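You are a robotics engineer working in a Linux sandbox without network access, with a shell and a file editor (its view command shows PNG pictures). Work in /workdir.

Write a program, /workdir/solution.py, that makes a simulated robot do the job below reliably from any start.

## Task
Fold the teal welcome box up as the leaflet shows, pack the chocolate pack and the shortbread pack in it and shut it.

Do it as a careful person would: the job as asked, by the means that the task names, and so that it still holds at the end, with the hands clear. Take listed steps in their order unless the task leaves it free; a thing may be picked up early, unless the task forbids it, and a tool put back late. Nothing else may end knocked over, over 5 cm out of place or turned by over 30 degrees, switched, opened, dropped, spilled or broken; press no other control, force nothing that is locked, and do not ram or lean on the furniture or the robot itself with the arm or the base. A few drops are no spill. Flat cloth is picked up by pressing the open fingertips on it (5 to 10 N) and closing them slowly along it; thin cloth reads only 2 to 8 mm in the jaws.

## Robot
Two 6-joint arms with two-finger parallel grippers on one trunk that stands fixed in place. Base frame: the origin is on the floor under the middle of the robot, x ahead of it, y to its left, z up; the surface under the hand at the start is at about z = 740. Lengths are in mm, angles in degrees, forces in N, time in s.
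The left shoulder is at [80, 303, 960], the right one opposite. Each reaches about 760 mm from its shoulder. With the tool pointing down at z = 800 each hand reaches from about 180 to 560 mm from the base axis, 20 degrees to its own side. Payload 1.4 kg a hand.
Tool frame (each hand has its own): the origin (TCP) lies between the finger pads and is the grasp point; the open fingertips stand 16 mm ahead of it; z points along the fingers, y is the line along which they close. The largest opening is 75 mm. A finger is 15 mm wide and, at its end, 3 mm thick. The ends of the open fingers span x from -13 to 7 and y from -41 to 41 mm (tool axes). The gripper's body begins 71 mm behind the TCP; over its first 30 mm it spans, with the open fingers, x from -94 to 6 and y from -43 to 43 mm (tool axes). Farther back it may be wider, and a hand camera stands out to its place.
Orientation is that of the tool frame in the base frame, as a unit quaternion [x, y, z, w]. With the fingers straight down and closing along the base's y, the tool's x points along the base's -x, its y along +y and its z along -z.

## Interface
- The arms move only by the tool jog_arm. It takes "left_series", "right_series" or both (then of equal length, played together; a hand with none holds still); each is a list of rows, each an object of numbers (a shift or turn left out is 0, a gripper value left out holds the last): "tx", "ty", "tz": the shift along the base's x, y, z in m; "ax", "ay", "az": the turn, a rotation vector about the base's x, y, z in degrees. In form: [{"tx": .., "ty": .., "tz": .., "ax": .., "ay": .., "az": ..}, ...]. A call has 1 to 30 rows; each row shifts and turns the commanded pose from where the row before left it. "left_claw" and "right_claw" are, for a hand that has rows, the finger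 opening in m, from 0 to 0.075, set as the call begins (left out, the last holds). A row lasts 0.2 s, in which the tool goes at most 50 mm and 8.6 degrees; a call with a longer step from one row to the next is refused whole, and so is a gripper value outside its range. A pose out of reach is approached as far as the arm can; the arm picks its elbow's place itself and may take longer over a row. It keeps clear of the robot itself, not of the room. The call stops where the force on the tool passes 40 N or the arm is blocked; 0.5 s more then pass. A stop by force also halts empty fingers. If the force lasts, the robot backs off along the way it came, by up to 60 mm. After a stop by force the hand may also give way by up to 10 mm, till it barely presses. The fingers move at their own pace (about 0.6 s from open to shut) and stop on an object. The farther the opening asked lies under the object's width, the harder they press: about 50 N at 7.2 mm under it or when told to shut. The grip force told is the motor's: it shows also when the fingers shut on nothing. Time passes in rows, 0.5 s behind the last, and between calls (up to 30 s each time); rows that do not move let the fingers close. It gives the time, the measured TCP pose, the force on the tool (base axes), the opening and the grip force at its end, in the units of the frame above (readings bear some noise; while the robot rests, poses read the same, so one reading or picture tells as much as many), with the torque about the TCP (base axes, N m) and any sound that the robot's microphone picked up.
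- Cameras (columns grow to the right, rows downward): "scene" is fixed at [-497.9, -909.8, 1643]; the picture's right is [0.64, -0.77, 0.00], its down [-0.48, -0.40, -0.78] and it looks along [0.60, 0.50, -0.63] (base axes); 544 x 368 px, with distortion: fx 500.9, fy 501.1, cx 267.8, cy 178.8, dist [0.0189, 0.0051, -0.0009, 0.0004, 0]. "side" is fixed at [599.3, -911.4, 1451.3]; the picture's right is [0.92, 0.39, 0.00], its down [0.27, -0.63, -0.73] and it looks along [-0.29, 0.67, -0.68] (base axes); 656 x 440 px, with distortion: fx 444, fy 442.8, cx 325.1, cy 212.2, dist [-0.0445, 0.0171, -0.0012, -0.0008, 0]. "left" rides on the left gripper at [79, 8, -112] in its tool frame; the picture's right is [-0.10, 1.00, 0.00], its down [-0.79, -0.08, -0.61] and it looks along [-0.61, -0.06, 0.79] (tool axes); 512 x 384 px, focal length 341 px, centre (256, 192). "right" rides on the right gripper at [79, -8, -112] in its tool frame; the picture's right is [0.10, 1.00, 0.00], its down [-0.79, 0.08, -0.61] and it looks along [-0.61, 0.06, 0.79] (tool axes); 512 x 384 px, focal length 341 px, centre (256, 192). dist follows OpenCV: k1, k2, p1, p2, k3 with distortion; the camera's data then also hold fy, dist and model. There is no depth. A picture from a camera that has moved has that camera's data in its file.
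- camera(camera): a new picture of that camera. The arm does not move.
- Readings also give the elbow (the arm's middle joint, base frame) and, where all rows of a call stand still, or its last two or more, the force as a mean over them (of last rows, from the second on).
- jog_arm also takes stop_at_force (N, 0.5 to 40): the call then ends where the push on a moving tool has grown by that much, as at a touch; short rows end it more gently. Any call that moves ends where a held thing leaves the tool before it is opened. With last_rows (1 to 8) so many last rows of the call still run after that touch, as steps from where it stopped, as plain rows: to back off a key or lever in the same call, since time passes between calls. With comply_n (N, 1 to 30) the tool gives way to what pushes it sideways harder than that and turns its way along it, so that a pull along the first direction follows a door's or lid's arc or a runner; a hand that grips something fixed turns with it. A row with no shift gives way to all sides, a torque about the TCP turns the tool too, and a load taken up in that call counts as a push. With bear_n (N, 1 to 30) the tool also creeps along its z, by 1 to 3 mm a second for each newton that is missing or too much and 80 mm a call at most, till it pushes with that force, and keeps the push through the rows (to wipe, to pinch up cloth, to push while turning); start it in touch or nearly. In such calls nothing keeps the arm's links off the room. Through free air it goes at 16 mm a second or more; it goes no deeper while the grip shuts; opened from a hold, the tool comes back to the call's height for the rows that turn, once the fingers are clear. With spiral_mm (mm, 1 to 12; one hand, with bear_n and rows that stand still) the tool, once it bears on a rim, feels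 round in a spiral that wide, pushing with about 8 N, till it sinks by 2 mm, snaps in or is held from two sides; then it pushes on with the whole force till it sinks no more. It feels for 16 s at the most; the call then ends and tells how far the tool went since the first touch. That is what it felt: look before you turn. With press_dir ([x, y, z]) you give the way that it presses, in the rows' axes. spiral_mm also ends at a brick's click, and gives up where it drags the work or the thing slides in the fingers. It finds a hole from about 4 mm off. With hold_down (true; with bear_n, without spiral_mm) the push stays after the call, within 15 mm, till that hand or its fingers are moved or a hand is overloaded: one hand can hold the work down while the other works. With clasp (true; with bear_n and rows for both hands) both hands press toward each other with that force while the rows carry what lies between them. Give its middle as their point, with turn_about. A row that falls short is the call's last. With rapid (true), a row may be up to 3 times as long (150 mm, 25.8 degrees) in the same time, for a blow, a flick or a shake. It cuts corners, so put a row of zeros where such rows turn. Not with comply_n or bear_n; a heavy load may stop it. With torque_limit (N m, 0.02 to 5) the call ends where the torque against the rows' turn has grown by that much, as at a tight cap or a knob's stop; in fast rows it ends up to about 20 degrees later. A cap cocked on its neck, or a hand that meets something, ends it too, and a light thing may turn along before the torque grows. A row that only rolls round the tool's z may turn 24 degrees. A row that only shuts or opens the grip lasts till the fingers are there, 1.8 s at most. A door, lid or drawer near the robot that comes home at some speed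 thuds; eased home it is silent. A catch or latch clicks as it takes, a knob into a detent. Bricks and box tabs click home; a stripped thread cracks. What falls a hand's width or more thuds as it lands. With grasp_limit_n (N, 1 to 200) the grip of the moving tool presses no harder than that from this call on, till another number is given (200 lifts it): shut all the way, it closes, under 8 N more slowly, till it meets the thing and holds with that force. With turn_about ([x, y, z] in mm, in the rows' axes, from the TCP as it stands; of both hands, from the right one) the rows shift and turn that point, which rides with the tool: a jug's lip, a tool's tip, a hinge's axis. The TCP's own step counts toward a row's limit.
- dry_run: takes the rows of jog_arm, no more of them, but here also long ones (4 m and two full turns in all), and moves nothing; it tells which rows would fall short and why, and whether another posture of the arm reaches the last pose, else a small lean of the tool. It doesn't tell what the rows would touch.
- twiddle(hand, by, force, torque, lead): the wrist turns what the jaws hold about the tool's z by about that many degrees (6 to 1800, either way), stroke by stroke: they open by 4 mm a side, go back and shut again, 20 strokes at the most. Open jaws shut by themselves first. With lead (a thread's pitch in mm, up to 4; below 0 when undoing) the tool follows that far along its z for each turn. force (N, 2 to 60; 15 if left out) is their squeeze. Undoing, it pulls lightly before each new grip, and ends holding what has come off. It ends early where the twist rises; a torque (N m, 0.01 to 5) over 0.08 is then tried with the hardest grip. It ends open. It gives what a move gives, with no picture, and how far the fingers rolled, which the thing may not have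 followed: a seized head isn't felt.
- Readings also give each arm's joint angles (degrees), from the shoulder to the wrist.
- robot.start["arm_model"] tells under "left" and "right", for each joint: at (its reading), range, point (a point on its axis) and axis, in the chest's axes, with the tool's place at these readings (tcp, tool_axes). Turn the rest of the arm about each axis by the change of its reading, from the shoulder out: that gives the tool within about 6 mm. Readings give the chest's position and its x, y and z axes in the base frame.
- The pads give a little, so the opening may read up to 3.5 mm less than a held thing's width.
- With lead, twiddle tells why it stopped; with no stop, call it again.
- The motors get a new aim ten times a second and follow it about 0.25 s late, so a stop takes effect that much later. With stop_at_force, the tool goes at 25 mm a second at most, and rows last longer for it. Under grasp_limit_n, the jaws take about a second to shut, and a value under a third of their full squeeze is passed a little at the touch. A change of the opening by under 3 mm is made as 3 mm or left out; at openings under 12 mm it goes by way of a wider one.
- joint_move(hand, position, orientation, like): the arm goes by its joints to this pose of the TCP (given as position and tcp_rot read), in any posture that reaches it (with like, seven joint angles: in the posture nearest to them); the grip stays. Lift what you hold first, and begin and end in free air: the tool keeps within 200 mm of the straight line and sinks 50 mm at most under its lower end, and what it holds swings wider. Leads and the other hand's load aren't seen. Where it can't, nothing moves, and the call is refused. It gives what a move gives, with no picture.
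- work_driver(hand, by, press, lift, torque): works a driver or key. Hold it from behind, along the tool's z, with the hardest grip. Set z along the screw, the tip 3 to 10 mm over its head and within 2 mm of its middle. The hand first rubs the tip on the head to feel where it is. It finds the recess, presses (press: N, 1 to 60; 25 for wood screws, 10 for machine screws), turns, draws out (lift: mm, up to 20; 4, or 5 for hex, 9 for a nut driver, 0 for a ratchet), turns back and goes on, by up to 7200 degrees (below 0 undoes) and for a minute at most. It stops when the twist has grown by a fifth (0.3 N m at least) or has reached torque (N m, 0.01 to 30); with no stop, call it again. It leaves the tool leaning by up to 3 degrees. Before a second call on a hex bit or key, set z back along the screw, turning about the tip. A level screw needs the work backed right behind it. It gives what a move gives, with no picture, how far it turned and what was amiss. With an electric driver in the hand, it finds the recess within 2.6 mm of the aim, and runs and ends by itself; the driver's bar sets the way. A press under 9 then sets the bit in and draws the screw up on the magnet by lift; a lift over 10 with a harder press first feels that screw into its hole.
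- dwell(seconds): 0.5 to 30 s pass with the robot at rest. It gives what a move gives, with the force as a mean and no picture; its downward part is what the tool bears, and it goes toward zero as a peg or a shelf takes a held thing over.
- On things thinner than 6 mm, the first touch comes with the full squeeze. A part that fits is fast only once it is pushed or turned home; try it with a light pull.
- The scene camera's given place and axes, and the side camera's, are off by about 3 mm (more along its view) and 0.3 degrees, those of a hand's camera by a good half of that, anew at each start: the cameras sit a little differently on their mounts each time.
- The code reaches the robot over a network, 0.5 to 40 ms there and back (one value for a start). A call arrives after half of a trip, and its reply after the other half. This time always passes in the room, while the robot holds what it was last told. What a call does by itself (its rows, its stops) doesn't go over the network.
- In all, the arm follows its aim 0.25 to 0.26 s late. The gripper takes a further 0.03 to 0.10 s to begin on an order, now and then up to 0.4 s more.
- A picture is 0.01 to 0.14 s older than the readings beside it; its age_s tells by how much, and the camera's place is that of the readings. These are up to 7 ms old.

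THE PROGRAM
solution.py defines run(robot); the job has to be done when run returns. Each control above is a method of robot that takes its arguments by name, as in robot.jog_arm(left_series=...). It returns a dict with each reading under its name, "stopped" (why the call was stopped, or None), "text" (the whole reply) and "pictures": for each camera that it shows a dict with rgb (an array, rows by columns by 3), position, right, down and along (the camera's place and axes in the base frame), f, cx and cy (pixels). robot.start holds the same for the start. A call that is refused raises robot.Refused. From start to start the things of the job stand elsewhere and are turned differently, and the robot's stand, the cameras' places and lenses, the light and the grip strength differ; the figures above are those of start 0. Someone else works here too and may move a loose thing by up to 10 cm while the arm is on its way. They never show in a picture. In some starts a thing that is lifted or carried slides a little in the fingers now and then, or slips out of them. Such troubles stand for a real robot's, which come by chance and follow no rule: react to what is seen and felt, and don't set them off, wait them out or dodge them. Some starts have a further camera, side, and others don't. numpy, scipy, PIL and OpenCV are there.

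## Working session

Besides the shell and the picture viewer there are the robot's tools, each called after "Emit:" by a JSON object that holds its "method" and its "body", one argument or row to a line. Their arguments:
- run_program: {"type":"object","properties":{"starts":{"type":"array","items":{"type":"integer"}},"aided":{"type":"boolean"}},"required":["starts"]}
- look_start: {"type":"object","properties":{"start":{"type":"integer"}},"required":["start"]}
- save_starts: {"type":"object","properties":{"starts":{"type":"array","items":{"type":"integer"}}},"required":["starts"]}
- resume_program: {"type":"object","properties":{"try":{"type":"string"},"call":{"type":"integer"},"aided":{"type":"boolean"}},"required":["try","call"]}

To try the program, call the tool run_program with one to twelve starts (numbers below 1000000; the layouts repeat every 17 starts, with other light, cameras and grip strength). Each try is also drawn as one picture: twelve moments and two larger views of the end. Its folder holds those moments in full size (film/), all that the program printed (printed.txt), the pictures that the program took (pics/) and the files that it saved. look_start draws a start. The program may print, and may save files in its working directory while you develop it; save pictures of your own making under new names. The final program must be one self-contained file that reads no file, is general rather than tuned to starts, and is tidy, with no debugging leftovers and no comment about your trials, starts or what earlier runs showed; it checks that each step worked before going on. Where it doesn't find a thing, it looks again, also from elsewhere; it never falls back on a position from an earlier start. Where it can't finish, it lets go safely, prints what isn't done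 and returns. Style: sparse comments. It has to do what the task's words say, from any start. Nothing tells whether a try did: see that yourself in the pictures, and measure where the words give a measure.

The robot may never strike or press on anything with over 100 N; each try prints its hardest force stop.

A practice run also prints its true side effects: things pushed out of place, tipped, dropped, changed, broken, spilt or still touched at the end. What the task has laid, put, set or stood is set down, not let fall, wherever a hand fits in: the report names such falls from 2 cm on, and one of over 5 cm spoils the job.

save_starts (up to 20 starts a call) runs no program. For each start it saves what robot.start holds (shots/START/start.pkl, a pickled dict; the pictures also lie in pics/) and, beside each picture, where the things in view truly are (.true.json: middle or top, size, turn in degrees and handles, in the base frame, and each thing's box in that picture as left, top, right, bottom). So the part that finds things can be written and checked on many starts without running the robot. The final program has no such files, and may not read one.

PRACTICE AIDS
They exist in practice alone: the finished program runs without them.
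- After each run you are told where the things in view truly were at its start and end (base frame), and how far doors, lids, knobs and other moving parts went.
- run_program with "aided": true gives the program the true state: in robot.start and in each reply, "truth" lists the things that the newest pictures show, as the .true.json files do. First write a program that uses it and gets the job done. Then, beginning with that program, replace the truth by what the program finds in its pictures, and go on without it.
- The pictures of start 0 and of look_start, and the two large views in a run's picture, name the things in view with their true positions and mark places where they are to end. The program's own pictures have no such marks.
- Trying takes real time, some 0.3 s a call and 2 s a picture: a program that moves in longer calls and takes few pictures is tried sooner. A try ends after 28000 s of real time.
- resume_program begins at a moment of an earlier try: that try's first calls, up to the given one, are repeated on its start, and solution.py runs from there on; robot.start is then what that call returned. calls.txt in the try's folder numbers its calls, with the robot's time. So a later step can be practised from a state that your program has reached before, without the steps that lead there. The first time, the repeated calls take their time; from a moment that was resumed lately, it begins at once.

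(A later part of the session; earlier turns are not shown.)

```bash
cd /workdir/dev; cat shut.py; cat main.py
```

```text
from lid import *


class Pin(Hold):
    """Shut fingertips on top of the front wall, leaning away from the lid's way."""
    within = 1.3

    def __init__(self, cell, x, turn, lean, spin):
        ahead = cell.belief.place[2] / RAD + 90 + turn
        self.hand, self.push, self.options = 'left', -14 * UP, (x, turn, lean, spin)
        self.R = leaning(ahead, lean, ahead + spin)
        self.tip = lowest_corner(self.R, (-3, 3))
        self.p = cell.spot(x, -74.5, 52.2) - self.R @ self.tip
        self.path = self.p[None]
        self.cost = abs(turn) / 100 + abs(x) / 100 + lean / 100


class Shut:
    """The open jaws over the lid's end. One fingertip pushes the lid, whose angle counts from the table behind the box;
    near the end the other hooks the flap in."""
    hand, wide, narrow, reach, bent = 'right', 75.0, 58.0, 120.0, 114.0

    def __init__(self, cell, flip, side, x):
        self.state, self.flip, self.side, self.x, self.options = cell.belief.state, flip, side, x, (flip, side, x)
        self.rest, self.flap = cell.belief.angle('lid'), cell.belief.angle('flap')
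        self.start = cell.belief.angle('back') + self.rest
        self.across, self.back = cell.way(1, 0), cell.way(0, 1)
        self.cost = abs(side) / 150 + abs(x) / 100

    def face(self, name, angle, y, flap=0.0, upright=90.0):
        """A point on the outer face of the lid or the flap, and the way into that face."""
        back = min(angle - self.rest, upright)
        R, t = panel_frame(shaped(self.state, {'back': back, 'lid': angle - back, 'flap': flap}), name)
        return R @ [self.x, y, -HALF] + t, R[:, 2]

    def pose(self, point, jaws, width):
        """The pushing fingertip at a point, with the other one lying from it along jaws."""
        R = rot(jaws * self.side * RAD) @ frame(np.cross(self.across, jaws), self.flip * jaws)
        return point - R @ [lowest_corner(R, [0])[0] * bool(self.side), -self.flip * width / 2, 16], R

    def push(self, angle, width, gap=0.0, force=0.0, reach=reach):
        lean = np.interp(angle, (90, 150, 180), (35, 16, 10))
        point, way = self.face('lid', angle, 130.6 + reach)
        gap += (153 - reach) * max(np.tan((90 - lean - angle) * RAD), 0) if angle < 90 else 0
        return (*self.pose(point - gap * way, rot(-self.across * lean * RAD) @ -self.back, width), force * way)

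    def hook(self, angle, flap):
        tip, _ = self.face('flap', angle, 283.7 + np.interp(angle, (152, 168), (30, 25)), flap, 86)
        end, down = self.face('lid', angle, 283.7, 0, 86)
        depth = (tip - end) @ down
        point = tip - depth * down + np.cross(self.across, down) * np.sqrt(self.narrow ** 2 - depth ** 2)
        return (*self.pose(point, unit(tip - point), self.narrow), min(max(flap - self.flap, 0) / 16, 4) * self.back - 1.5 * UP)

    def outline(self, shared=False):
        angles = (140,) if shared else np.linspace(self.start, 140, 5)
        return [(*self.push(angle, self.wide)[:2], self.wide, 0 * UP) for angle in angles] + [
            (*pose[:2], self.narrow, pose[2]) for pose in (self.hook(152, self.bent), self.hook(168, self.bent - 4), self.push(180, self.narrow, 0, 6))]


class Closer(Lid):
    def hook_flap(self, shut):
        """Draw the flap in, and lower the lid till the flap's edge is behind the front wall."""
        arm, lead, tip = self.arms[shut.hand], np.zeros(3), np.array([0, shut.flip * shut.narrow / 2, 16])
        steps = [(152, flap) for flap in np.linspace(shut.flap, shut.bent, 4)] + [(158, shut.bent - 2), (163, shut.bent - 4), (169, shut.bent - 6)]
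        for a, b in zip(steps, steps[1:]):
            poses = [shut.hook(*stage) for stage in np.linspace(a, b, 3)[1:]]
            for _ in range(4):
                with suppress(Slip):
                    self.follow({shut.hand: [(p + lead, R, force) for p, R, force in poses]}, rest=0, point=tip)
                (p, R, _), (at, axes) = poses[-1], arm.pose()
                short = p + R @ tip - at - axes @ tip
                lead = np.clip(lead + 0.7 * short, -25, [25, 25, 5])
                lead -= shut.back * min(lead @ shut.back + 5, 0)
                self.note('hook', 'left', np.round(b), self.in_box(p + R @ tip), self.in_box(at + axes @ tip))
                if b[1] < 100 or short @ shut.back < 3 and (b[0] < 169 or short[2] > -4):
                    break
                poses = poses[-1:]

    def close(self):
        shut, pin = self.plan('shut the lid', lambda: [
            Shut(self, flip, side, x) for flip in (1, -1) for side in range(-30, 31, 15) for x in (-12, 12)], LID, lambda: self.choose([
                Pin(self, x, turn, lean, spin) for x in (-20, 20) for turn in range(-30, 31, 15) for lean in (52, 60) for spin in (90, 270)], NAMES), 8)
        hand, arm = shut.hand, self.arms[shut.hand]
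        self.note('pinned', pin.hand, self.in_box(self.arms[pin.hand].pose()[0] + self.arms[pin.hand].pose()[1] @ pin.tip))
        p, R, _ = shut.push(shut.start, shut.wide, 14)
        self.travel(hand, p - 70 * R[:, 2], R, shut.wide)
        self.go(hand, p, R, 12)
        self.follow({hand: [shut.push(angle, shut.wide, 0, 1.0 * (angle > 90)) for angle in np.arange(shut.start, 145, 2)]})
        self.follow({hand: [shut.push(angle, shut.narrow, 0, 1) for angle in (146, 149, 152)]}, {hand: shut.narrow})
        self.wait(6)
        self.note('narrow', hand)
        save(self, 'half')
        if self.arms[pin.hand].pose()[0][2] < pin.p[2] - 14:
            raise Trouble('the fingers have slipped off the front wall')
        self.hook_flap(shut)
        with suppress(Slip):
            self.go(hand, *shut.push(172, shut.narrow, reach=95)[:2], 8, 4, force=-2.5 * UP)
        self.note('unhooked', hand)
        self.follow({pin.hand: [(pin.p, pin.R, share * pin.push) for share in (0.6, 0.3, 0)]}, point=pin.tip)
        self.go(pin.hand, pin.p - 55 * pin.R[:, 2] + 4 * UP, pin.R, 10)
        for force in (3, 5, 8):
            self.follow({hand: [shut.push(180, shut.narrow, 0, force, 95)] * 2})
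            self.note(f'home {force}', hand, arm.force)
        self.wait(12)
        self.follow({hand: [shut.push(180, shut.narrow, gap, 3 * (gap < 0), 95) for gap in (-1, 0, 15, 40, 70, 100, 140)]})
        self.note('free', hand)
        self.wait(6)
        self.belief.assume(shaped(self.belief.state, {'back': 52, 'lid': 50}))
        self.park(pin.hand)
        self.review_lid(hand)

    def press_lid(self):
        """Press a lid down whose flap is already behind the front wall."""
        for hand in SIGN:
            for hold in self.presses(hand, [[self.spot(x, -30, 53)] for x in (0, -25, 25)], 8, (0, 20))[:1]:
                self.park(OTHER[hand])
                self.hold(hold)
                self.wait(12)
                self.unhold(hold)
                self.belief.assume(shaped(self.belief.state, {'back': 52, 'lid': 50}))
                return self.review_lid(hand)
        raise Trouble('no hand can press the lid')

    def review_lid(self, hand):
        """See how far the lid stands open."""
        self.belief.loosen(6, 2, 3)
        self.review(hand, ['back', 'lid', 'flap'], [(52, 50, 58), (52, 50, 30), (48, 25, 60), (36, 0, 60), (3, 0, 60), (90, 62, 58), (90, 76, 96), (90, 89, 90)])
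        for name in ('back', 'lid', 'flap') if self.swing() < 160 else ('lid',):
            self.check(hand, name, 8)
from packs import *

# ---------------------------------------------------------------- the job

EARS = ['front ear+', 'front ear-', 'back ear+', 'back ear-']


class Job(Packer):
    def explore(self):
        """Find the leaflet and the blank, calibrate both arms on the blank, and find the table's rim and the packs."""
        fixed = [name for name in ('scene', 'side') if name in self.robot.start['pictures']]
        views = [self.belief.view(name, self.robot.start['pictures'][name]) for name in fixed]
        for tries in range(4):
            self.belief = Belief(self.arms, self.packs)
            for hand, sign in SIGN.items():
                if tries:
                    self.travel(hand, np.array([290, (380 - 90 * tries + 60) * sign, 1050]), leaning(0, 10, 180 - 25 * sign), 75)
                    views.append(self.belief.view(hand, self.picture(hand)))
                else:
                    self.park(hand)
            views += [self.belief.view(name, self.picture(name)) for name in fixed]
            leaflet, match = find_leaflet(views)
            self.fixtures = surface(leaflet_corners(leaflet if match > 0.25 else np.array([520, -150, 0.0])), 12)
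            self.belief.place[:], share = find_blank(views)
            self.note('found', None, leaflet, round(match, 2), self.belief.place, round(share, 2))
            if share > 0.45 and all(self.calibrate(hand) for hand in SIGN):
                break
            views = views[-len(fixed):]
        else:
            raise Trouble('the blank is not to be seen')
        self.look('scene')
        views = [self.peer('right', (300, -120), 340, OVERVIEW)]
        self.park('right')
        views += [self.peer('left', at, 340, OVERVIEW) for at in ((290, 130), (400, 400), (560, 130))]
        views = [view for view in views if view]
        self.rim = find_rim(views)
        if self.rim is None:
            raise Trouble('the table is not to be seen')
        self.note('rim', None, self.rim)
        for name in PACKS:
            if self.sight_pack(name, views) < 0.8:
                self.spot_pack(name)

    def calibrate(self, hand):
        self.park(OTHER[hand])
        seen = 0
        for tries in range(12):
            seen += self.survey(hand)
            if seen == 6:
                return True
            if tries > seen + 1:
                self.belief.loosen(8, 3)
                self.look('scene')
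        return False

    def next_step(self):
        """What the box needs next: where it should stand for that, the work, and the panel that is worked on."""
        angle = self.belief.angle
        if not self.locked():
            if self.bend() > 160:
                return (385, 0, 200), self.roll_front, 'front'
            for name, x in (('side-', 368), ('side+', 428)):
                if angle(name) < 74:
                    return (x, -20, 180), lambda: self.crease(name, 140, 32), name
            for name in EARS:
                if angle(name) < 72:
                    return (395, -20, 180), lambda: self.fold_ear(name), name
            if self.bend() < 22:
                return (395, -20, 180), lambda: self.pry('top', self.bend()), 'top'
            if angle('front') < 25 or self.bend() < 45:
                return (395, -20, 180), self.raise_front, 'front'
            return (385, 0, 200), self.roll_front, 'front'
        if self.swing() > 162:
            return (None, self.press_lid, 'back') if self.swing() < 175 else None
        if self.swing() > 60 and all(self.stowed(name) for name in PACKS):
            return (400, 10, 180), self.close, 'back'
        if angle('flap') < 44:
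            return (400, 10, 180), self.lift_lid if self.swing() > 12 or angle('flap') > 30 else self.raise_back, 'back'
        for name, place in (('wing+', (420, 20, 187)), ('wing-', (400, 30, 162))):
            if angle(name) < 48:
                return (place, lambda: self.fold_wing(name), name) if self.swing() > 15 else (None, self.lift_lid, 'back')
        for name in ('wing-', 'wing+'):
            if angle(name) < 84:
                return ((400, 10, 175), lambda: self.press_over(name, 150, 34), name) if self.swing() < 6 else (None, self.lay_lid, 'back')
        if self.swing() < 15:
            return (400, 10, 180), self.lift_lid, 'back'
        for name in sorted(PACKS, key=lambda name: name in self.loose()):
            if not self.stowed(name):
                return (400, 10, 180), lambda: self.stow(name), None
        return (400, 10, 180), self.close, 'back'

    def back_off(self, hand, rise):
        """Let go, and draw the fingers back along themselves, or else as nearly so as there is room."""
        arm, space = self.arms[hand], self.space(hand)
        if arm.width > 0.8:
            self.grip(hand, arm.width + 28)
        p, R = arm.pose()
        least = min(space.gaps(arm.q, arm.width)[1] - 3, 15)
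        for back, up in ((90, rise), (60, rise + 20), (35, rise + 45), (0, 60), (20, 20)):
            q, margin = arm.solve(p - back * R[:, 2] + up * UP, R)
            if margin > 0.03 and space.gaps(q, arm.width)[1] > least:
                return self.go(hand, p - back * R[:, 2] + up * UP, R, 10)

    def withdraw(self):
        """Take the hands clear, that one last which holds the box down."""
        for hand in sorted(SIGN, key=lambda hand: hand == self.holder):
            arm = self.arms[hand]
            for tries in range(4):
                try:
                    self.sync(arm)
                    if tries or self.space(hand).gaps(arm.q, arm.width)[0] < 60:
                        self.back_off(hand, 40 * bool(tries))
                    self.park(hand)
                    break
                except Trouble as trouble:
                    self.note('withdraw', None, trouble)

    def recover(self, name):
        self.withdraw()
        self.belief.loosen(10, 4, 4)
        if name == 'back':
            self.review_lid('right')
        elif name == 'front' and not self.locked():
            self.review_front('left')
        elif name:
            self.check('left' if name in FRONT + EARS[:2] else 'right', name, 20)
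        else:
            self.locate('left')

    def finish(self, until=lambda: False):
        troubles, name, done = 0, False, {}
        for _ in range(90):
            try:
                if name is not False:
                    self.recover(name)
                name = None
                if not self.locked():
                    self.clear_table()
                step = self.next_step()
                if step is None or until():
                    return
                place, work, panel = step
                done[panel] = done.get(panel, 0) + 1
                if done[panel] > REPEATS:
                    return self.note('LOOP', None, panel)
                if place:
                    self.bring(*place)
                name = panel
                work()
                name = False
                save(self, self.robot.n)
            except Trouble as trouble:
                self.note('TROUBLE', None, trouble)
                troubles += 1
                if troubles > TROUBLES:
                    raise
        raise Trouble('the work takes too many steps')


TROUBLES, REPEATS = 3, 8
```

```bash
cd /workdir/dev; cat folds.py
```

```text
from job import *

# ---------------------------------------------------------------- moves

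LENGTH = {'side': 49.2, 'front': 49.2, 'inner': 48.1, 'top': 54.8, 'flap': 40.8, 'wing': 40.8, 'front ear': 60.7, 'back ear': 56.7}
PLACES = {'side': (0, -35, 35), 'inner': (0, -15, 15), 'top': (0, -15, 15), 'flap': (0, -40, 40), 'wing': (222, 205, 240)}

FRONT = ['front', 'top', 'inner']


def kind(name):
    return name.strip('+-')


def carried_by(name):
    return [n for n, moved in zip(NAMES, MOVED_BY[:, CREASES.index(name)]) if moved]


def sets_to(angle):
    """Where a crease comes to rest after it has been held at an angle."""
    return max(0.65 * (angle - 11), 0)


def lowest_corner(R, ys):
    corners = np.array([(x, y, 16.0) for x in (-5, 6) for y in ys])
    return corners[(corners @ R[2]).argmin()]


def give(cell, hand, pose, push):
    """How far the arm yields to a push."""
    q = ik(hand, *pose)[0]
    return np.linalg.norm(jacobian(hand, q)[:3] @ cell.arms[hand].strain(q, push / 10)) * 10


def wrapped(angle, period=2 * np.pi):
    return (angle + period / 2) % period - period / 2


class Hold:
    """Shut fingers pressing on a point; given a path of points, they take what they press on along it."""
    within = np.inf

    def __init__(self, cell, force, hand, path, turn, lean, spin):
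        self.hand, self.push, self.options = hand, -force * UP, (hand, turn, lean, spin)
        ahead = bearing(hand, np.mean(path, 0))
        self.R = leaning(ahead + turn, lean, ahead + spin)
        self.tip = lowest_corner(self.R, (-3, 3))
        self.path = np.array(path) - self.R @ self.tip
        self.p = self.path[0]
        self.cost = give(cell, hand, (self.p, self.R), self.push) / 300

    def outline(self):
        return [(p, self.R, 0, self.push) for p in self.path[::4]] + [(self.p + 60 * UP, self.R, 0, 0 * UP)]

    def stance(self):
        return [(self.p, self.R)]


class Crease:
    """A panel's crease in the room, at one place along it."""

    def __init__(self, state, name, shift):
        parent, at, axis, _ = PANELS[name]
        R, t = panel_frame(state, parent)
        self.length = LENGTH.get(kind(name))
        self.origin = R @ [*np.add(at, np.abs(axis) * shift), 0] + t
        self.axis, self.normal = R @ [*axis, 0], R[:, 2]
        self.out = np.cross(self.normal, self.axis)

    def along(self, angle):
        return self.out * np.cos(angle * RAD) + self.normal * np.sin(angle * RAD)


class Pinch(Crease):
    """One fingertip stands on the lying card behind a crease, while the other takes the panel's edge up and over."""
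    push = -20 * UP

    def __init__(self, cell, name, rest, back, top, hand, flip, lean, shift):
        super().__init__(cell.belief.state, name, shift)
        self.hand, self.flip, self.rest, self.back, self.top = hand, flip, rest, back, top
        self.options = (hand, flip, lean, shift, top, round(back))
        self.reach = self.length * np.cos(rest * RAD)
        self.rise = self.length * np.sin(self.rest * RAD) + 25
        self.wide = 75 if rest > 50 else self.reach + back + 3
        self.R = frame(-UP + np.tan(lean * RAD) * self.axis, -flip * self.out)
        self.corner, self.hug = lowest_corner(self.R, [0])[0], self.push - 5 * self.out
        self.foot = self.origin - back * self.out + HALF * UP
        self.cost = (abs(shift - PLACES[kind(name)][0]) / 1000 + abs(lean) / 200 - top / 60 +
                     give(cell, hand, self.pose(top, 50), self.push) / 350)

    def tip(self, width, outer=False):
        return np.array([self.corner, self.flip * (-width / 2 if outer else width / 2 + 3), 16])

    def tips(self, arm):
        p, R = arm.pose()
        return np.array([self.tip(arm.width, outer) for outer in (False, True)]) @ R.T + p

    def step_to(self, arm):
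        self.foot = self.foot + self.out * ((self.tips(arm)[0] - self.foot) @ self.out)

    def pose(self, roll, width, height=0.0):
        R = rot(self.axis * roll * RAD) @ self.R
        return self.foot + height * UP - R @ self.tip(width), R

    def edgewise(self, roll, width, gap, height):
        """The outer fingertip on the table at the panel's edge."""
        R = rot(self.axis * roll * RAD) @ self.R
        return self.origin + (self.reach + gap) * self.out + (height - HALF) * UP - R @ self.tip(width, True), R

    def holding(self, angle):
        """The roll and the opening at which the outer finger holds the panel at an angle."""
        roll = np.clip(angle - 80, 0, self.top)
        tilt = (angle - roll) * RAD
        if tilt < np.pi / 2:
            return roll, self.back * np.cos(roll * RAD) + self.length * np.cos(tilt) - 3
        return roll, (self.back * np.sin(angle * RAD) + HALF * (1 + np.cos(angle * RAD))) / np.sin(tilt) - 3

    def outline(self):
        return [(*self.pose(roll, width, height), width, self.push * (height == 0))
                for roll, width, height in ((0, self.wide, self.rise), (-3, self.wide, 0), (self.top, self.wide, 0),
                                            (self.top, self.wide - 15 if self.rest < 50 else 12, 0))]


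class Grip:
    """A panel held by its faces and taken through shapes of the box. A stage is a shape (degrees by crease, or a place),
    a lift in N that leads the hand on the way there, and the seconds for which the shape is held."""
    opening, thickness, squeeze = 30, 3.0, 0

    def __init__(self, cell, name, hand, flip, lean, shift, radius, stages, cost, held=None):
        self.name, self.hand, self.stages, self.cost, self.options = name, hand, stages, cost, (hand, flip, lean, shift, stages[1][0])
        if name == 'front':
            self.opening, self.thickness, self.squeeze = 36, 9.7, 3
        at, axis = (np.array([*part, 0.0]) for part in PANELS[name][1:3])
        out = np.cross(UP, axis)
        self.R = frame(-out * np.cos(lean * RAD) + axis * np.sin(lean * RAD), flip * UP)
        self.tip = np.array([6.0 if self.R[:, 0] @ out < 0 else -5.0, 0, 16])
        self.p = at + np.abs(axis) * shift + radius * out + (self.thickness / 2 - HALF) * UP - self.R @ self.tip
        self.states, self.held = [cell.belief.state], held or len(stages)
        for shape, _, _ in stages:
            self.states.append(shaped(self.states[-1], shape))
        del self.states[0]

    def pose(self, state, back=0.0):
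        R, t = panel_frame(state, self.name)
        return R @ (self.p - back * self.R[:, 2]) + t, R @ self.R

    def steps(self, k, degrees=6.0):
        a, b = self.states[k - 1:k + 1]
        far = np.linalg.norm(self.pose(a)[0] - self.pose(b)[0]) / 2.5
        return np.linspace(a, b, int(max(np.abs(b - a)[2:].max() / RAD, far) / degrees) + 2)[1:]

    def approach(self):
        return [self.pose(self.states[0], back) for back in (45, 0)]

    def outline(self, shared=False):
        states = [state for k in range(1, self.held if shared else len(self.states)) for state in self.steps(k, 36)]
        return [(*pose, self.opening, 0 * UP) for pose in self.approach()] + [(*self.pose(state), 3, 0 * UP) for state in states] + [
            (*self.pose(self.states[-1], 45), 30, 0 * UP)] * (not shared or self.held == len(self.states))


class Prop(Grip):
    """A grip on the finished front wall that keeps the tray down: by a push near the wall, and by the wall's lean beyond it."""

    def __init__(self, cell, flip, lean, shift):
        super().__init__(cell, 'front', 'left', flip, lean, shift, 24, [({}, 0, 0)] * 2, abs(lean) / 200 + abs(shift) / 500)
        self.bearing = (*self.pose(shaped(self.states[0], {'front': 94})), -8 * UP)

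    def stance(self):
        return [self.pose(self.states[0])]


class Scoop(Grip, Crease):
    """A grip on a panel that lies low: one finger goes behind its edge, and it rights itself between the closing fingers."""
    opening = 66

    def __init__(self, cell, name, rest, hand, flip, lean, shift, stages, cost, held=None):
        Crease.__init__(self, shaped(cell.belief.state, stages[0][0]), name, shift)
        self.rest, self.low = rest, stages[0][0][name]
        room = self.edge(rest)[2] - TABLE - 3 * self.along(self.low + 90)[2] - 1
        self.depth = min(room / max(self.along(self.low)[2], 0.1), 0.42 * self.length, 18)
        self.gap = np.clip(room - self.depth, 8, 15)
        super().__init__(cell, name, hand, flip, lean, shift, self.length - self.depth, stages, cost, held)

    def edge(self, angle):
        return self.origin + self.along(angle) * self.length - self.along(angle + 90) * HALF

    def behind(self, angle, width, depth, gap=0.0):
        R = self.pose(self.states[0])[1]
        return self.edge(angle) - depth * self.along(self.low) + (width / 2 - gap) * self.along(self.low + 90) - R @ self.tip, R

    def approach(self):
        return [self.behind(self.rest, self.opening, depth, self.gap) for depth in (-25, -4, self.depth + 1)]


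# ---------------------------------------------------------------- folding


class Folder(Cell):
    def wait(self, seconds):
        self.take(self.robot.dwell(seconds=seconds))

    def presses(self, hand, paths, force, leans=(20, 40)):
        return self.choose([Hold(self, force, hand, path, turn, lean, spin) for path in paths
                            for turn in (-60, -30, 0, 30, 60) for lean in leans for spin in (90, 180, 270)], ())

    def weights(self, hand, spots, force):
        """Ways to hold the card down at one of these spots."""
        return self.presses(hand, [[self.spot(x, y, 2 * HALF)] for x, y in spots], force)

    def match(self, moves, skip, holds=None, room=20):
        """The best move, the hold of the other hand that goes with it, and how well they fit."""
        moves = self.choose(moves(), skip)[:14]
        if not moves or holds is None:
            return (moves[0], None, moves[0].fit) if moves else (None, None, 0.0)
        holds, best, merit = holds(), (None, None, 0.0), -np.inf
        for move in moves:
            space = self.beside(move)
            for hold in holds:
                if min(move.fit, hold.fit) - move.cost - hold.cost > merit:
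                    fit = min(move.fit, hold.fit, *((space.gaps(space.arm.solve(*pose)[0], 0)[1] - room) / 25 for pose in hold.stance()))
                    if fit > 0 and fit - move.cost - hold.cost > merit:
                        best, merit = (move, hold, fit), fit - move.cost - hold.cost
        return best

    def plan(self, purpose, moves, skip, holds=None, room=20):
        """Choose a move and set the other hand to its hold, or out of the way. The box is moved where nothing fits."""
        move, hold, fit = self.match(moves, skip, holds, room)
        if move is None:
            here, fits = self.belief.place.copy(), []
            places = self.places(here)[1:25]
            for place in places:
                self.belief.place[:] = place
                fits.append(self.match(moves, skip, holds, room)[2])
                if fits[-1] > 0.3:
                    break
            self.belief.place[:] = here
            self.note('arranged', None, np.round(fits, 2))
            if any(fits):
                self.shift(places[np.argmax(fits)])
                move, hold, fit = self.match(moves, skip, holds, room)
        if move is None:
            raise Trouble(f'no hand can {purpose}')
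        self.note(purpose, None, move.options, hold and hold.options, round(fit, 2))
        self.park(move.hand if hold else OTHER[move.hand])
        if hold:
            self.hold(hold)
        return move, hold

    def places(self, wish):
        """Places to which the box can be slid, those nearest to the wish first."""
        here = self.belief.place
        local = box_cloud(np.zeros(3), self.belief.angles)[::3]
        things = cKDTree(np.vstack([self.fixtures] + [surface(pack.corners(), 6) for pack in self.loose().values()]))

        def gap(place):
            return min(things.query(local @ rz(place[2]).T + [*place[:2], 0], distance_upper_bound=30)[0].min(), 30)
        steps = [np.array([x, y, turn]) for x in range(-60, 61, 20) for y in range(-60, 61, 30) for turn in range(-30, 31, 10)]
        places, least = [], min(gap(here) - 6, 6)
        for step in sorted(steps, key=lambda step: np.linalg.norm(step / [20, 30, 10])):
            way = np.r_[wish[:2] - here[:2], wrapped(wish[2] - here[2])] + step * [1, 1, RAD]
            base = OUTLINES[0] @ rz((here + way)[2]).T
            if (here + way)[0] + base[:, 0].min() > self.rim[0] - 5 and gap(here + way) > 12 and all(gap(here + way * t) > least for t in (0.2, 0.4, 0.6, 0.8)):
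                places.append(here + way)
                if len(places) == 25:
                    break
        return places

    def loose(self):
        """The packs that are not in the box."""
        return {name: pack for name, pack in self.packs.items() if np.abs(self.in_box(pack.centre)[:2]).max() > 80}

    def bring(self, x, y, yaw):
        """Slide the box as near to a place as there is room."""
        for _ in range(4):
            places = self.places(np.array([x, y, yaw * RAD]))
            if not places:
                raise Trouble('there is no room for the box')
            if (np.abs(places[0] - self.belief.place) < [9, 18, 5 * RAD]).all() or not self.shift(places[0]):
                return

    def shift(self, place):
        """Slide the box toward a place, by a wall that stands or else under both hands; tell whether there was a way."""
        walls = ['front'] if self.belief.angle('inner') > 70 else [name for name in ('side+', 'side-') if self.belief.angle(name) > 65]
        way = place - self.belief.place
        return any(self.tow(walls, self.belief.place + share * way) if walls else self.drag(self.belief.place + share * way) for share in (1, 0.5, 0.25))

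    def tow(self, walls, place):
        def grips():
            return [Grip(self, name, hand, flip, lean, shift, 25, [({}, 0, 0), ({'place': place}, 0, 0)], abs(lean) / 200 + abs(shift) / 300)
                    for name in walls for hand in SIGN for flip in (1, -1) for lean in range(-45, 46, 15) for shift in (-30, 0, 30)]
        if not self.choose(grips(), NAMES):
            return False
        self.locate(self.work('move the box', grips, NAMES))
        return True

    def drag(self, place):
        """The fingertips press far apart, and that one harder which has the longer way."""
        places = np.linspace(self.belief.place, place, 9)
        paths = {y: np.array([rz(at[2]) @ [0, y, 0] + [*at[:2], TABLE + 2 * HALF] for at in places]) for y in (-160, -106, -50, 106, 200, 303)}
        ways = {y: np.linalg.norm(path[-1] - path[0]) + 1 for y, path in paths.items()}
        holds = {hand: [] for hand in SIGN}
        for y, path in paths.items():
            hand = 'left' if y < 0 else 'right'
            for hold in self.presses(hand, [path], 5 + 6 * ways[y] / max(ways.values()), (10, 25, 40))[:5]:
                hold.cost -= abs(y) / 400
                holds[hand].append(hold)
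        for pair in sorted(((a, b) for a in holds['left'] for b in holds['right']), key=lambda pair: sum(hold.cost - hold.fit for hold in pair)):
            postures = [[self.arms[hold.hand].solve(p, hold.R)[0] for p in hold.path[::4]] for hold in pair]
            if all(self.space('left', (), [(b, 0)]).gaps(a, 0)[1] > 25 for a, b in zip(*postures)):
                self.note('drag', None, [(hold.options, self.in_box(hold.p)[1].round(), round(hold.push[2]), round(hold.fit, 2)) for hold in pair])
                self.park('right')
                self.slide(pair)
                self.belief.place[:] = place
                self.belief.loosen(6, 3)
                self.park('right')
                self.locate('left')
                return True
        return False

    def slide(self, holds):
        """Press on something and take it along the holds' paths."""
        for hold in holds:
            self.hold(hold)
        starts = [self.arms[hold.hand].pose()[0] for hold in holds]
        ways = [hold.path[-1] - hold.p for hold in holds]
        forces = {hold.hand: hold.push - 0.35 * hold.push[2] * way / (np.linalg.norm(way) + 5) for hold, way in zip(holds, ways)}
        steps = np.linspace(0, 8, int(np.abs(ways).max() / 10) + 3)
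        self.follow({hold.hand: [(np.array([np.interp(t, range(9), part) for part in hold.path.T]), hold.R) for t in steps] for hold in holds}, force=forces)
        extra = np.zeros((len(holds), 3))
        for _ in range(4):
            short = (np.add(starts, ways) - [self.arms[hold.hand].pose()[0] for hold in holds]) * [1, 1, 0]
            self.note(' short', None, *short[:, :2])
            if np.abs(short).max() < 4:
                break
            extra += np.clip(short, -20, 20)
            self.follow({hold.hand: [(hold.path[-1] + more, hold.R)] * 2 for hold, more in zip(holds, extra)}, force=forces)
        for hold in holds:
            hold.p = np.r_[self.arms[hold.hand].pose()[0][:2], hold.p[2]]
        self.follow({hold.hand: [(hold.p, hold.R, hold.push)] * 2 for hold in holds})
        for hold in holds:
            self.unhold(hold)

    def hold(self, hold):
        hand = self.holder = hold.hand
        if isinstance(hold, Prop):
            if not self.seize(hold):
                self.release(hold, hold.states[0])
                raise Trouble(f'the {hold.name} was missed')
            return self.follow({hand: [hold.bearing]}, rest=2)
        self.travel(hand, hold.p + 30 * UP, hold.R, 0)
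        self.land(hand, hold.p, hold.R, hold.tip, within=hold.within)
        self.follow({hand: [(hold.p - UP, hold.R, share * hold.push) for share in (0.25, 0.5, 0.75, 1)]}, point=hold.tip)

    def unhold(self, hold):
        if isinstance(hold, Prop):
            self.follow({hold.hand: hold.stance() * 2})
            return self.release(hold, hold.states[0])
        self.follow({hold.hand: [(hold.p, hold.R, share * hold.push) for share in (0.6, 0.3, 0)] +
                     [(hold.p + height * UP, hold.R) for height in (10, 25, 45, 60)]}, point=hold.tip)

    def pinch_for(self, name, rest, back, tops):
        def pinches():
            options = [Pinch(self, name, rest, back, top, hand, flip, lean, shift) for hand in SIGN for flip in (1, -1)
                       for top in tops for lean in (-35, -25, -12, 12, 25, 35) for shift in PLACES[kind(name)]]
            return [pinch for pinch in options if (pinch.foot + (pinch.wide if rest < 50 else 0) * pinch.out)[0] > self.rim[0] + 4]
        return self.plan(f'bend the {name}', pinches, carried_by(name))[0]

    def stand(self, pinch, rolls, width, claw=None, share=1.0, rest=0):
        """Roll and open the hand about its standing fingertip."""
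        self.follow({pinch.hand: [pinch.pose(roll, width, -1) for roll in rolls]}, claw and {pinch.hand: claw},
                    {pinch.hand: share * pinch.push}, rest, pinch.tip(width))

    def anchor(self, pinch):
        hand, width = pinch.hand, pinch.wide
        self.travel(hand, *pinch.outline()[0][:3])
        self.land(hand, *pinch.pose(2, width), pinch.tip(width), care=np.outer(pinch.out, pinch.out))
        self.stand(pinch, [2], width, share=0.5)
        self.stand(pinch, [2], width)
        if self.arms[hand].force[2] < 19:
            pinch.push = pinch.push * min(21 / max(self.arms[hand].force[2], 1), 1.35)
            self.stand(pinch, [2], width)

    def leave(self, pinch, roll, width):
        hand, now = pinch.hand, self.arms[pinch.hand].width
        for w in np.linspace(now, width, int((width - now) / 14) + 2)[1:]:
            self.stand(pinch, [roll], w, w, 0.6)
        self.stand(pinch, [roll], width, share=0.25)
        self.follow({hand: [pinch.pose(roll * (1 - k / 8), width, 12 * k) for k in range(1, 7)]})

    def nip(self, pinch):
        """Stand the outer fingertip on the table at the panel's edge, and roll till the inner one bears and the jaws bite."""
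        hand, arm, claw, roll = pinch.hand, self.arms[pinch.hand], pinch.wide, -5.0

        def bear(load=1.0):
            point = pinch.tip(claw, True) + min(arm.grip / 10, 1) * (pinch.tip(claw) - pinch.tip(claw, True))
            self.follow({hand: [pinch.edgewise(roll, claw, 2, -1)] * 2}, {hand: claw}, {hand: load * pinch.hug}, 0, point)
            self.note(f' bear {roll:.1f}', pinch)
            return pinch.tips(arm).mean(0) @ pinch.out
        self.travel(hand, *pinch.edgewise(roll, claw, 4, pinch.rise), claw)
        self.land(hand, *pinch.edgewise(roll, claw, 4, 0), pinch.tip(claw, True), care=np.outer(pinch.out, pinch.out))
        before = [bear(load) for load in (0.4, 0.75, 1)][-1]
        while roll < 7 and claw > pinch.reach - 4 and arm.grip < 11:
            claw -= 3.1
            after = bear()
            if after > before and arm.grip < 11:
                roll, claw = roll + 0.8, claw + 3.1 * (arm.grip < 2)
                after = bear()
            before = after
        return claw, roll

    def pry(self, name, rest):
        """Pinch a lying panel between its edge and its crease, and roll it up till it keeps a bend."""
        pinch = self.pinch_for(name, max(rest, 0), 10, (24, 32, 40, 48))
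        hand, arm = pinch.hand, self.arms[pinch.hand]
        claw, roll = self.nip(pinch)
        pinch.step_to(arm)
        with suppress(Slip):
            for ahead in range(16, pinch.top + 1, 4):
                if arm.grip < 1:
                    break
                self.follow({hand: [pinch.pose(step, arm.width, -1) for step in np.linspace(roll, ahead, int((ahead - roll) / 5) + 2)[1:]]},
                            force={hand: pinch.hug}, rest=0, point=pinch.tip(arm.width))
                roll = ahead
                self.note(f' roll {roll:.0f}', pinch)
                if arm.grip < 7.5 and (pinch.origin - pinch.tips(arm)[0]) @ pinch.out > 3:
                    claw -= 3.1
                    self.grip(hand, claw, 1)
                    self.note(' closed', pinch)
        self.wait(7 if arm.grip > 1 else 0.5)
        self.note(' held', pinch)
        pinch.step_to(arm)
        self.leave(pinch, roll, pinch.wide + 3)
        self.belief.expect(name, sets_to(pinch.rest + roll), 10)
        return self.check(hand, name)

    def seize(self, grip):
        hand, (first, *others) = grip.hand, grip.approach()
        self.travel(hand, *first, grip.opening)
        for pose in others:
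            self.go(hand, *pose, 7)
        if isinstance(grip, Scoop):
            width = min(grip.depth * np.tan((grip.low - grip.rest) * RAD) + 18, 56) if grip.rest < grip.low else 30
            self.follow({hand: [grip.behind(grip.rest, width, grip.depth + 1, 3)]}, {hand: width})
            self.follow({hand: [grip.behind(a, 3, grip.depth + 2) for a in np.linspace(grip.rest, grip.low, 3)]}, {hand: 0}, rest=2)
        else:
            self.grip(hand, grip.squeeze, 2)
        self.note('shut', hand, self.arms[hand].grip)
        return 0.4 * grip.thickness < self.arms[hand].width < grip.thickness + 2.5

    def release(self, grip, state):
        self.grip(grip.hand, self.arms[grip.hand].width + 28)
        self.go(grip.hand, *grip.pose(state, 45), 12)

    def work(self, purpose, grips, skip, holds=None):
        """Carry out the best of the grips, with the other hand in one of the holds."""
        grip, hold = self.plan(purpose, grips, skip, holds)
        hand, state = grip.hand, grip.states[0]
        for k, (shape, lift, seconds) in list(enumerate(grip.stages))[1:] if self.seize(grip) else ():
            if k == grip.held:
                self.unhold(hold)
                self.park(hold.hand)
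                hold = None
            lead = next(iter(shape)) if lift else 'base'
            self.follow({hand: [(*grip.pose(state), lift * panel_frame(state, lead)[0][:, 2]) for state in grip.steps(k)]})
            state = grip.states[k]
            self.note(f'stage {k}', hand)
            if seconds:
                self.wait(seconds)
        self.release(grip, state)
        if hold:
            self.unhold(hold)
        if state is not grip.states[0]:
            self.belief.assume(state)
        return hand

    def turn_up(self, name):
        """Take a side by its faces and hold it over till the crease has set."""
        rest = self.belief.angle(name)
        hand = self.work(f'take hold of the {name}', lambda: [
            Scoop(self, name, rest, hand, flip, lean, shift, [({name: low}, 0, 0), ({name: high}, 0, 9), ({name: sets_to(high) + 4}, 0, 0)],
                  0.03 * bool(shift) + abs(lean) / 200 + (low - high) / 60)
            for hand in SIGN for flip in (1, -1) for low in (65, 72, 80) for high in (110, 120, 130, 140)
            for lean in range(-45, 46, 15) for shift in PLACES[kind(name)]], carried_by(name))
        return self.check(hand, name)

    def press_over(self, name, goal, back):
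        """Close the fingers on a standing panel till it lies over at an angle, and hold it there till the crease has set."""
        rest = self.belief.angle(name)
        pinch = self.pinch_for(name, rest, back, (24, 30, 36))
        self.anchor(pinch)
        arm, claw = self.arms[pinch.hand], pinch.wide
        for angle in np.r_[rest, np.linspace(90, goal + 8, 7)]:
            roll, width = pinch.holding(angle)
            claw = min(width, claw - 3.1)
            self.stand(pinch, [roll], claw)
            self.grip(pinch.hand, claw, 1)
            if angle > goal - 5:
                self.note(f' over {angle:.0f}', pinch)
            if angle > goal - 15 and arm.grip > 3:
                break
        self.wait(10)
        self.leave(pinch, roll, 70)
        self.belief.expect(name, sets_to(goal), 10)
        return self.check(pinch.hand, name)

    def crease(self, name, goal, back):
        """The next step in working a panel up from the table and over toward the goal angle."""
        angle = self.belief.angle(name)
        if angle < 22:
            self.pry(name, angle)
        elif angle < 48:
            self.turn_up(name)
        else:
            self.press_over(name, goal, back)
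```

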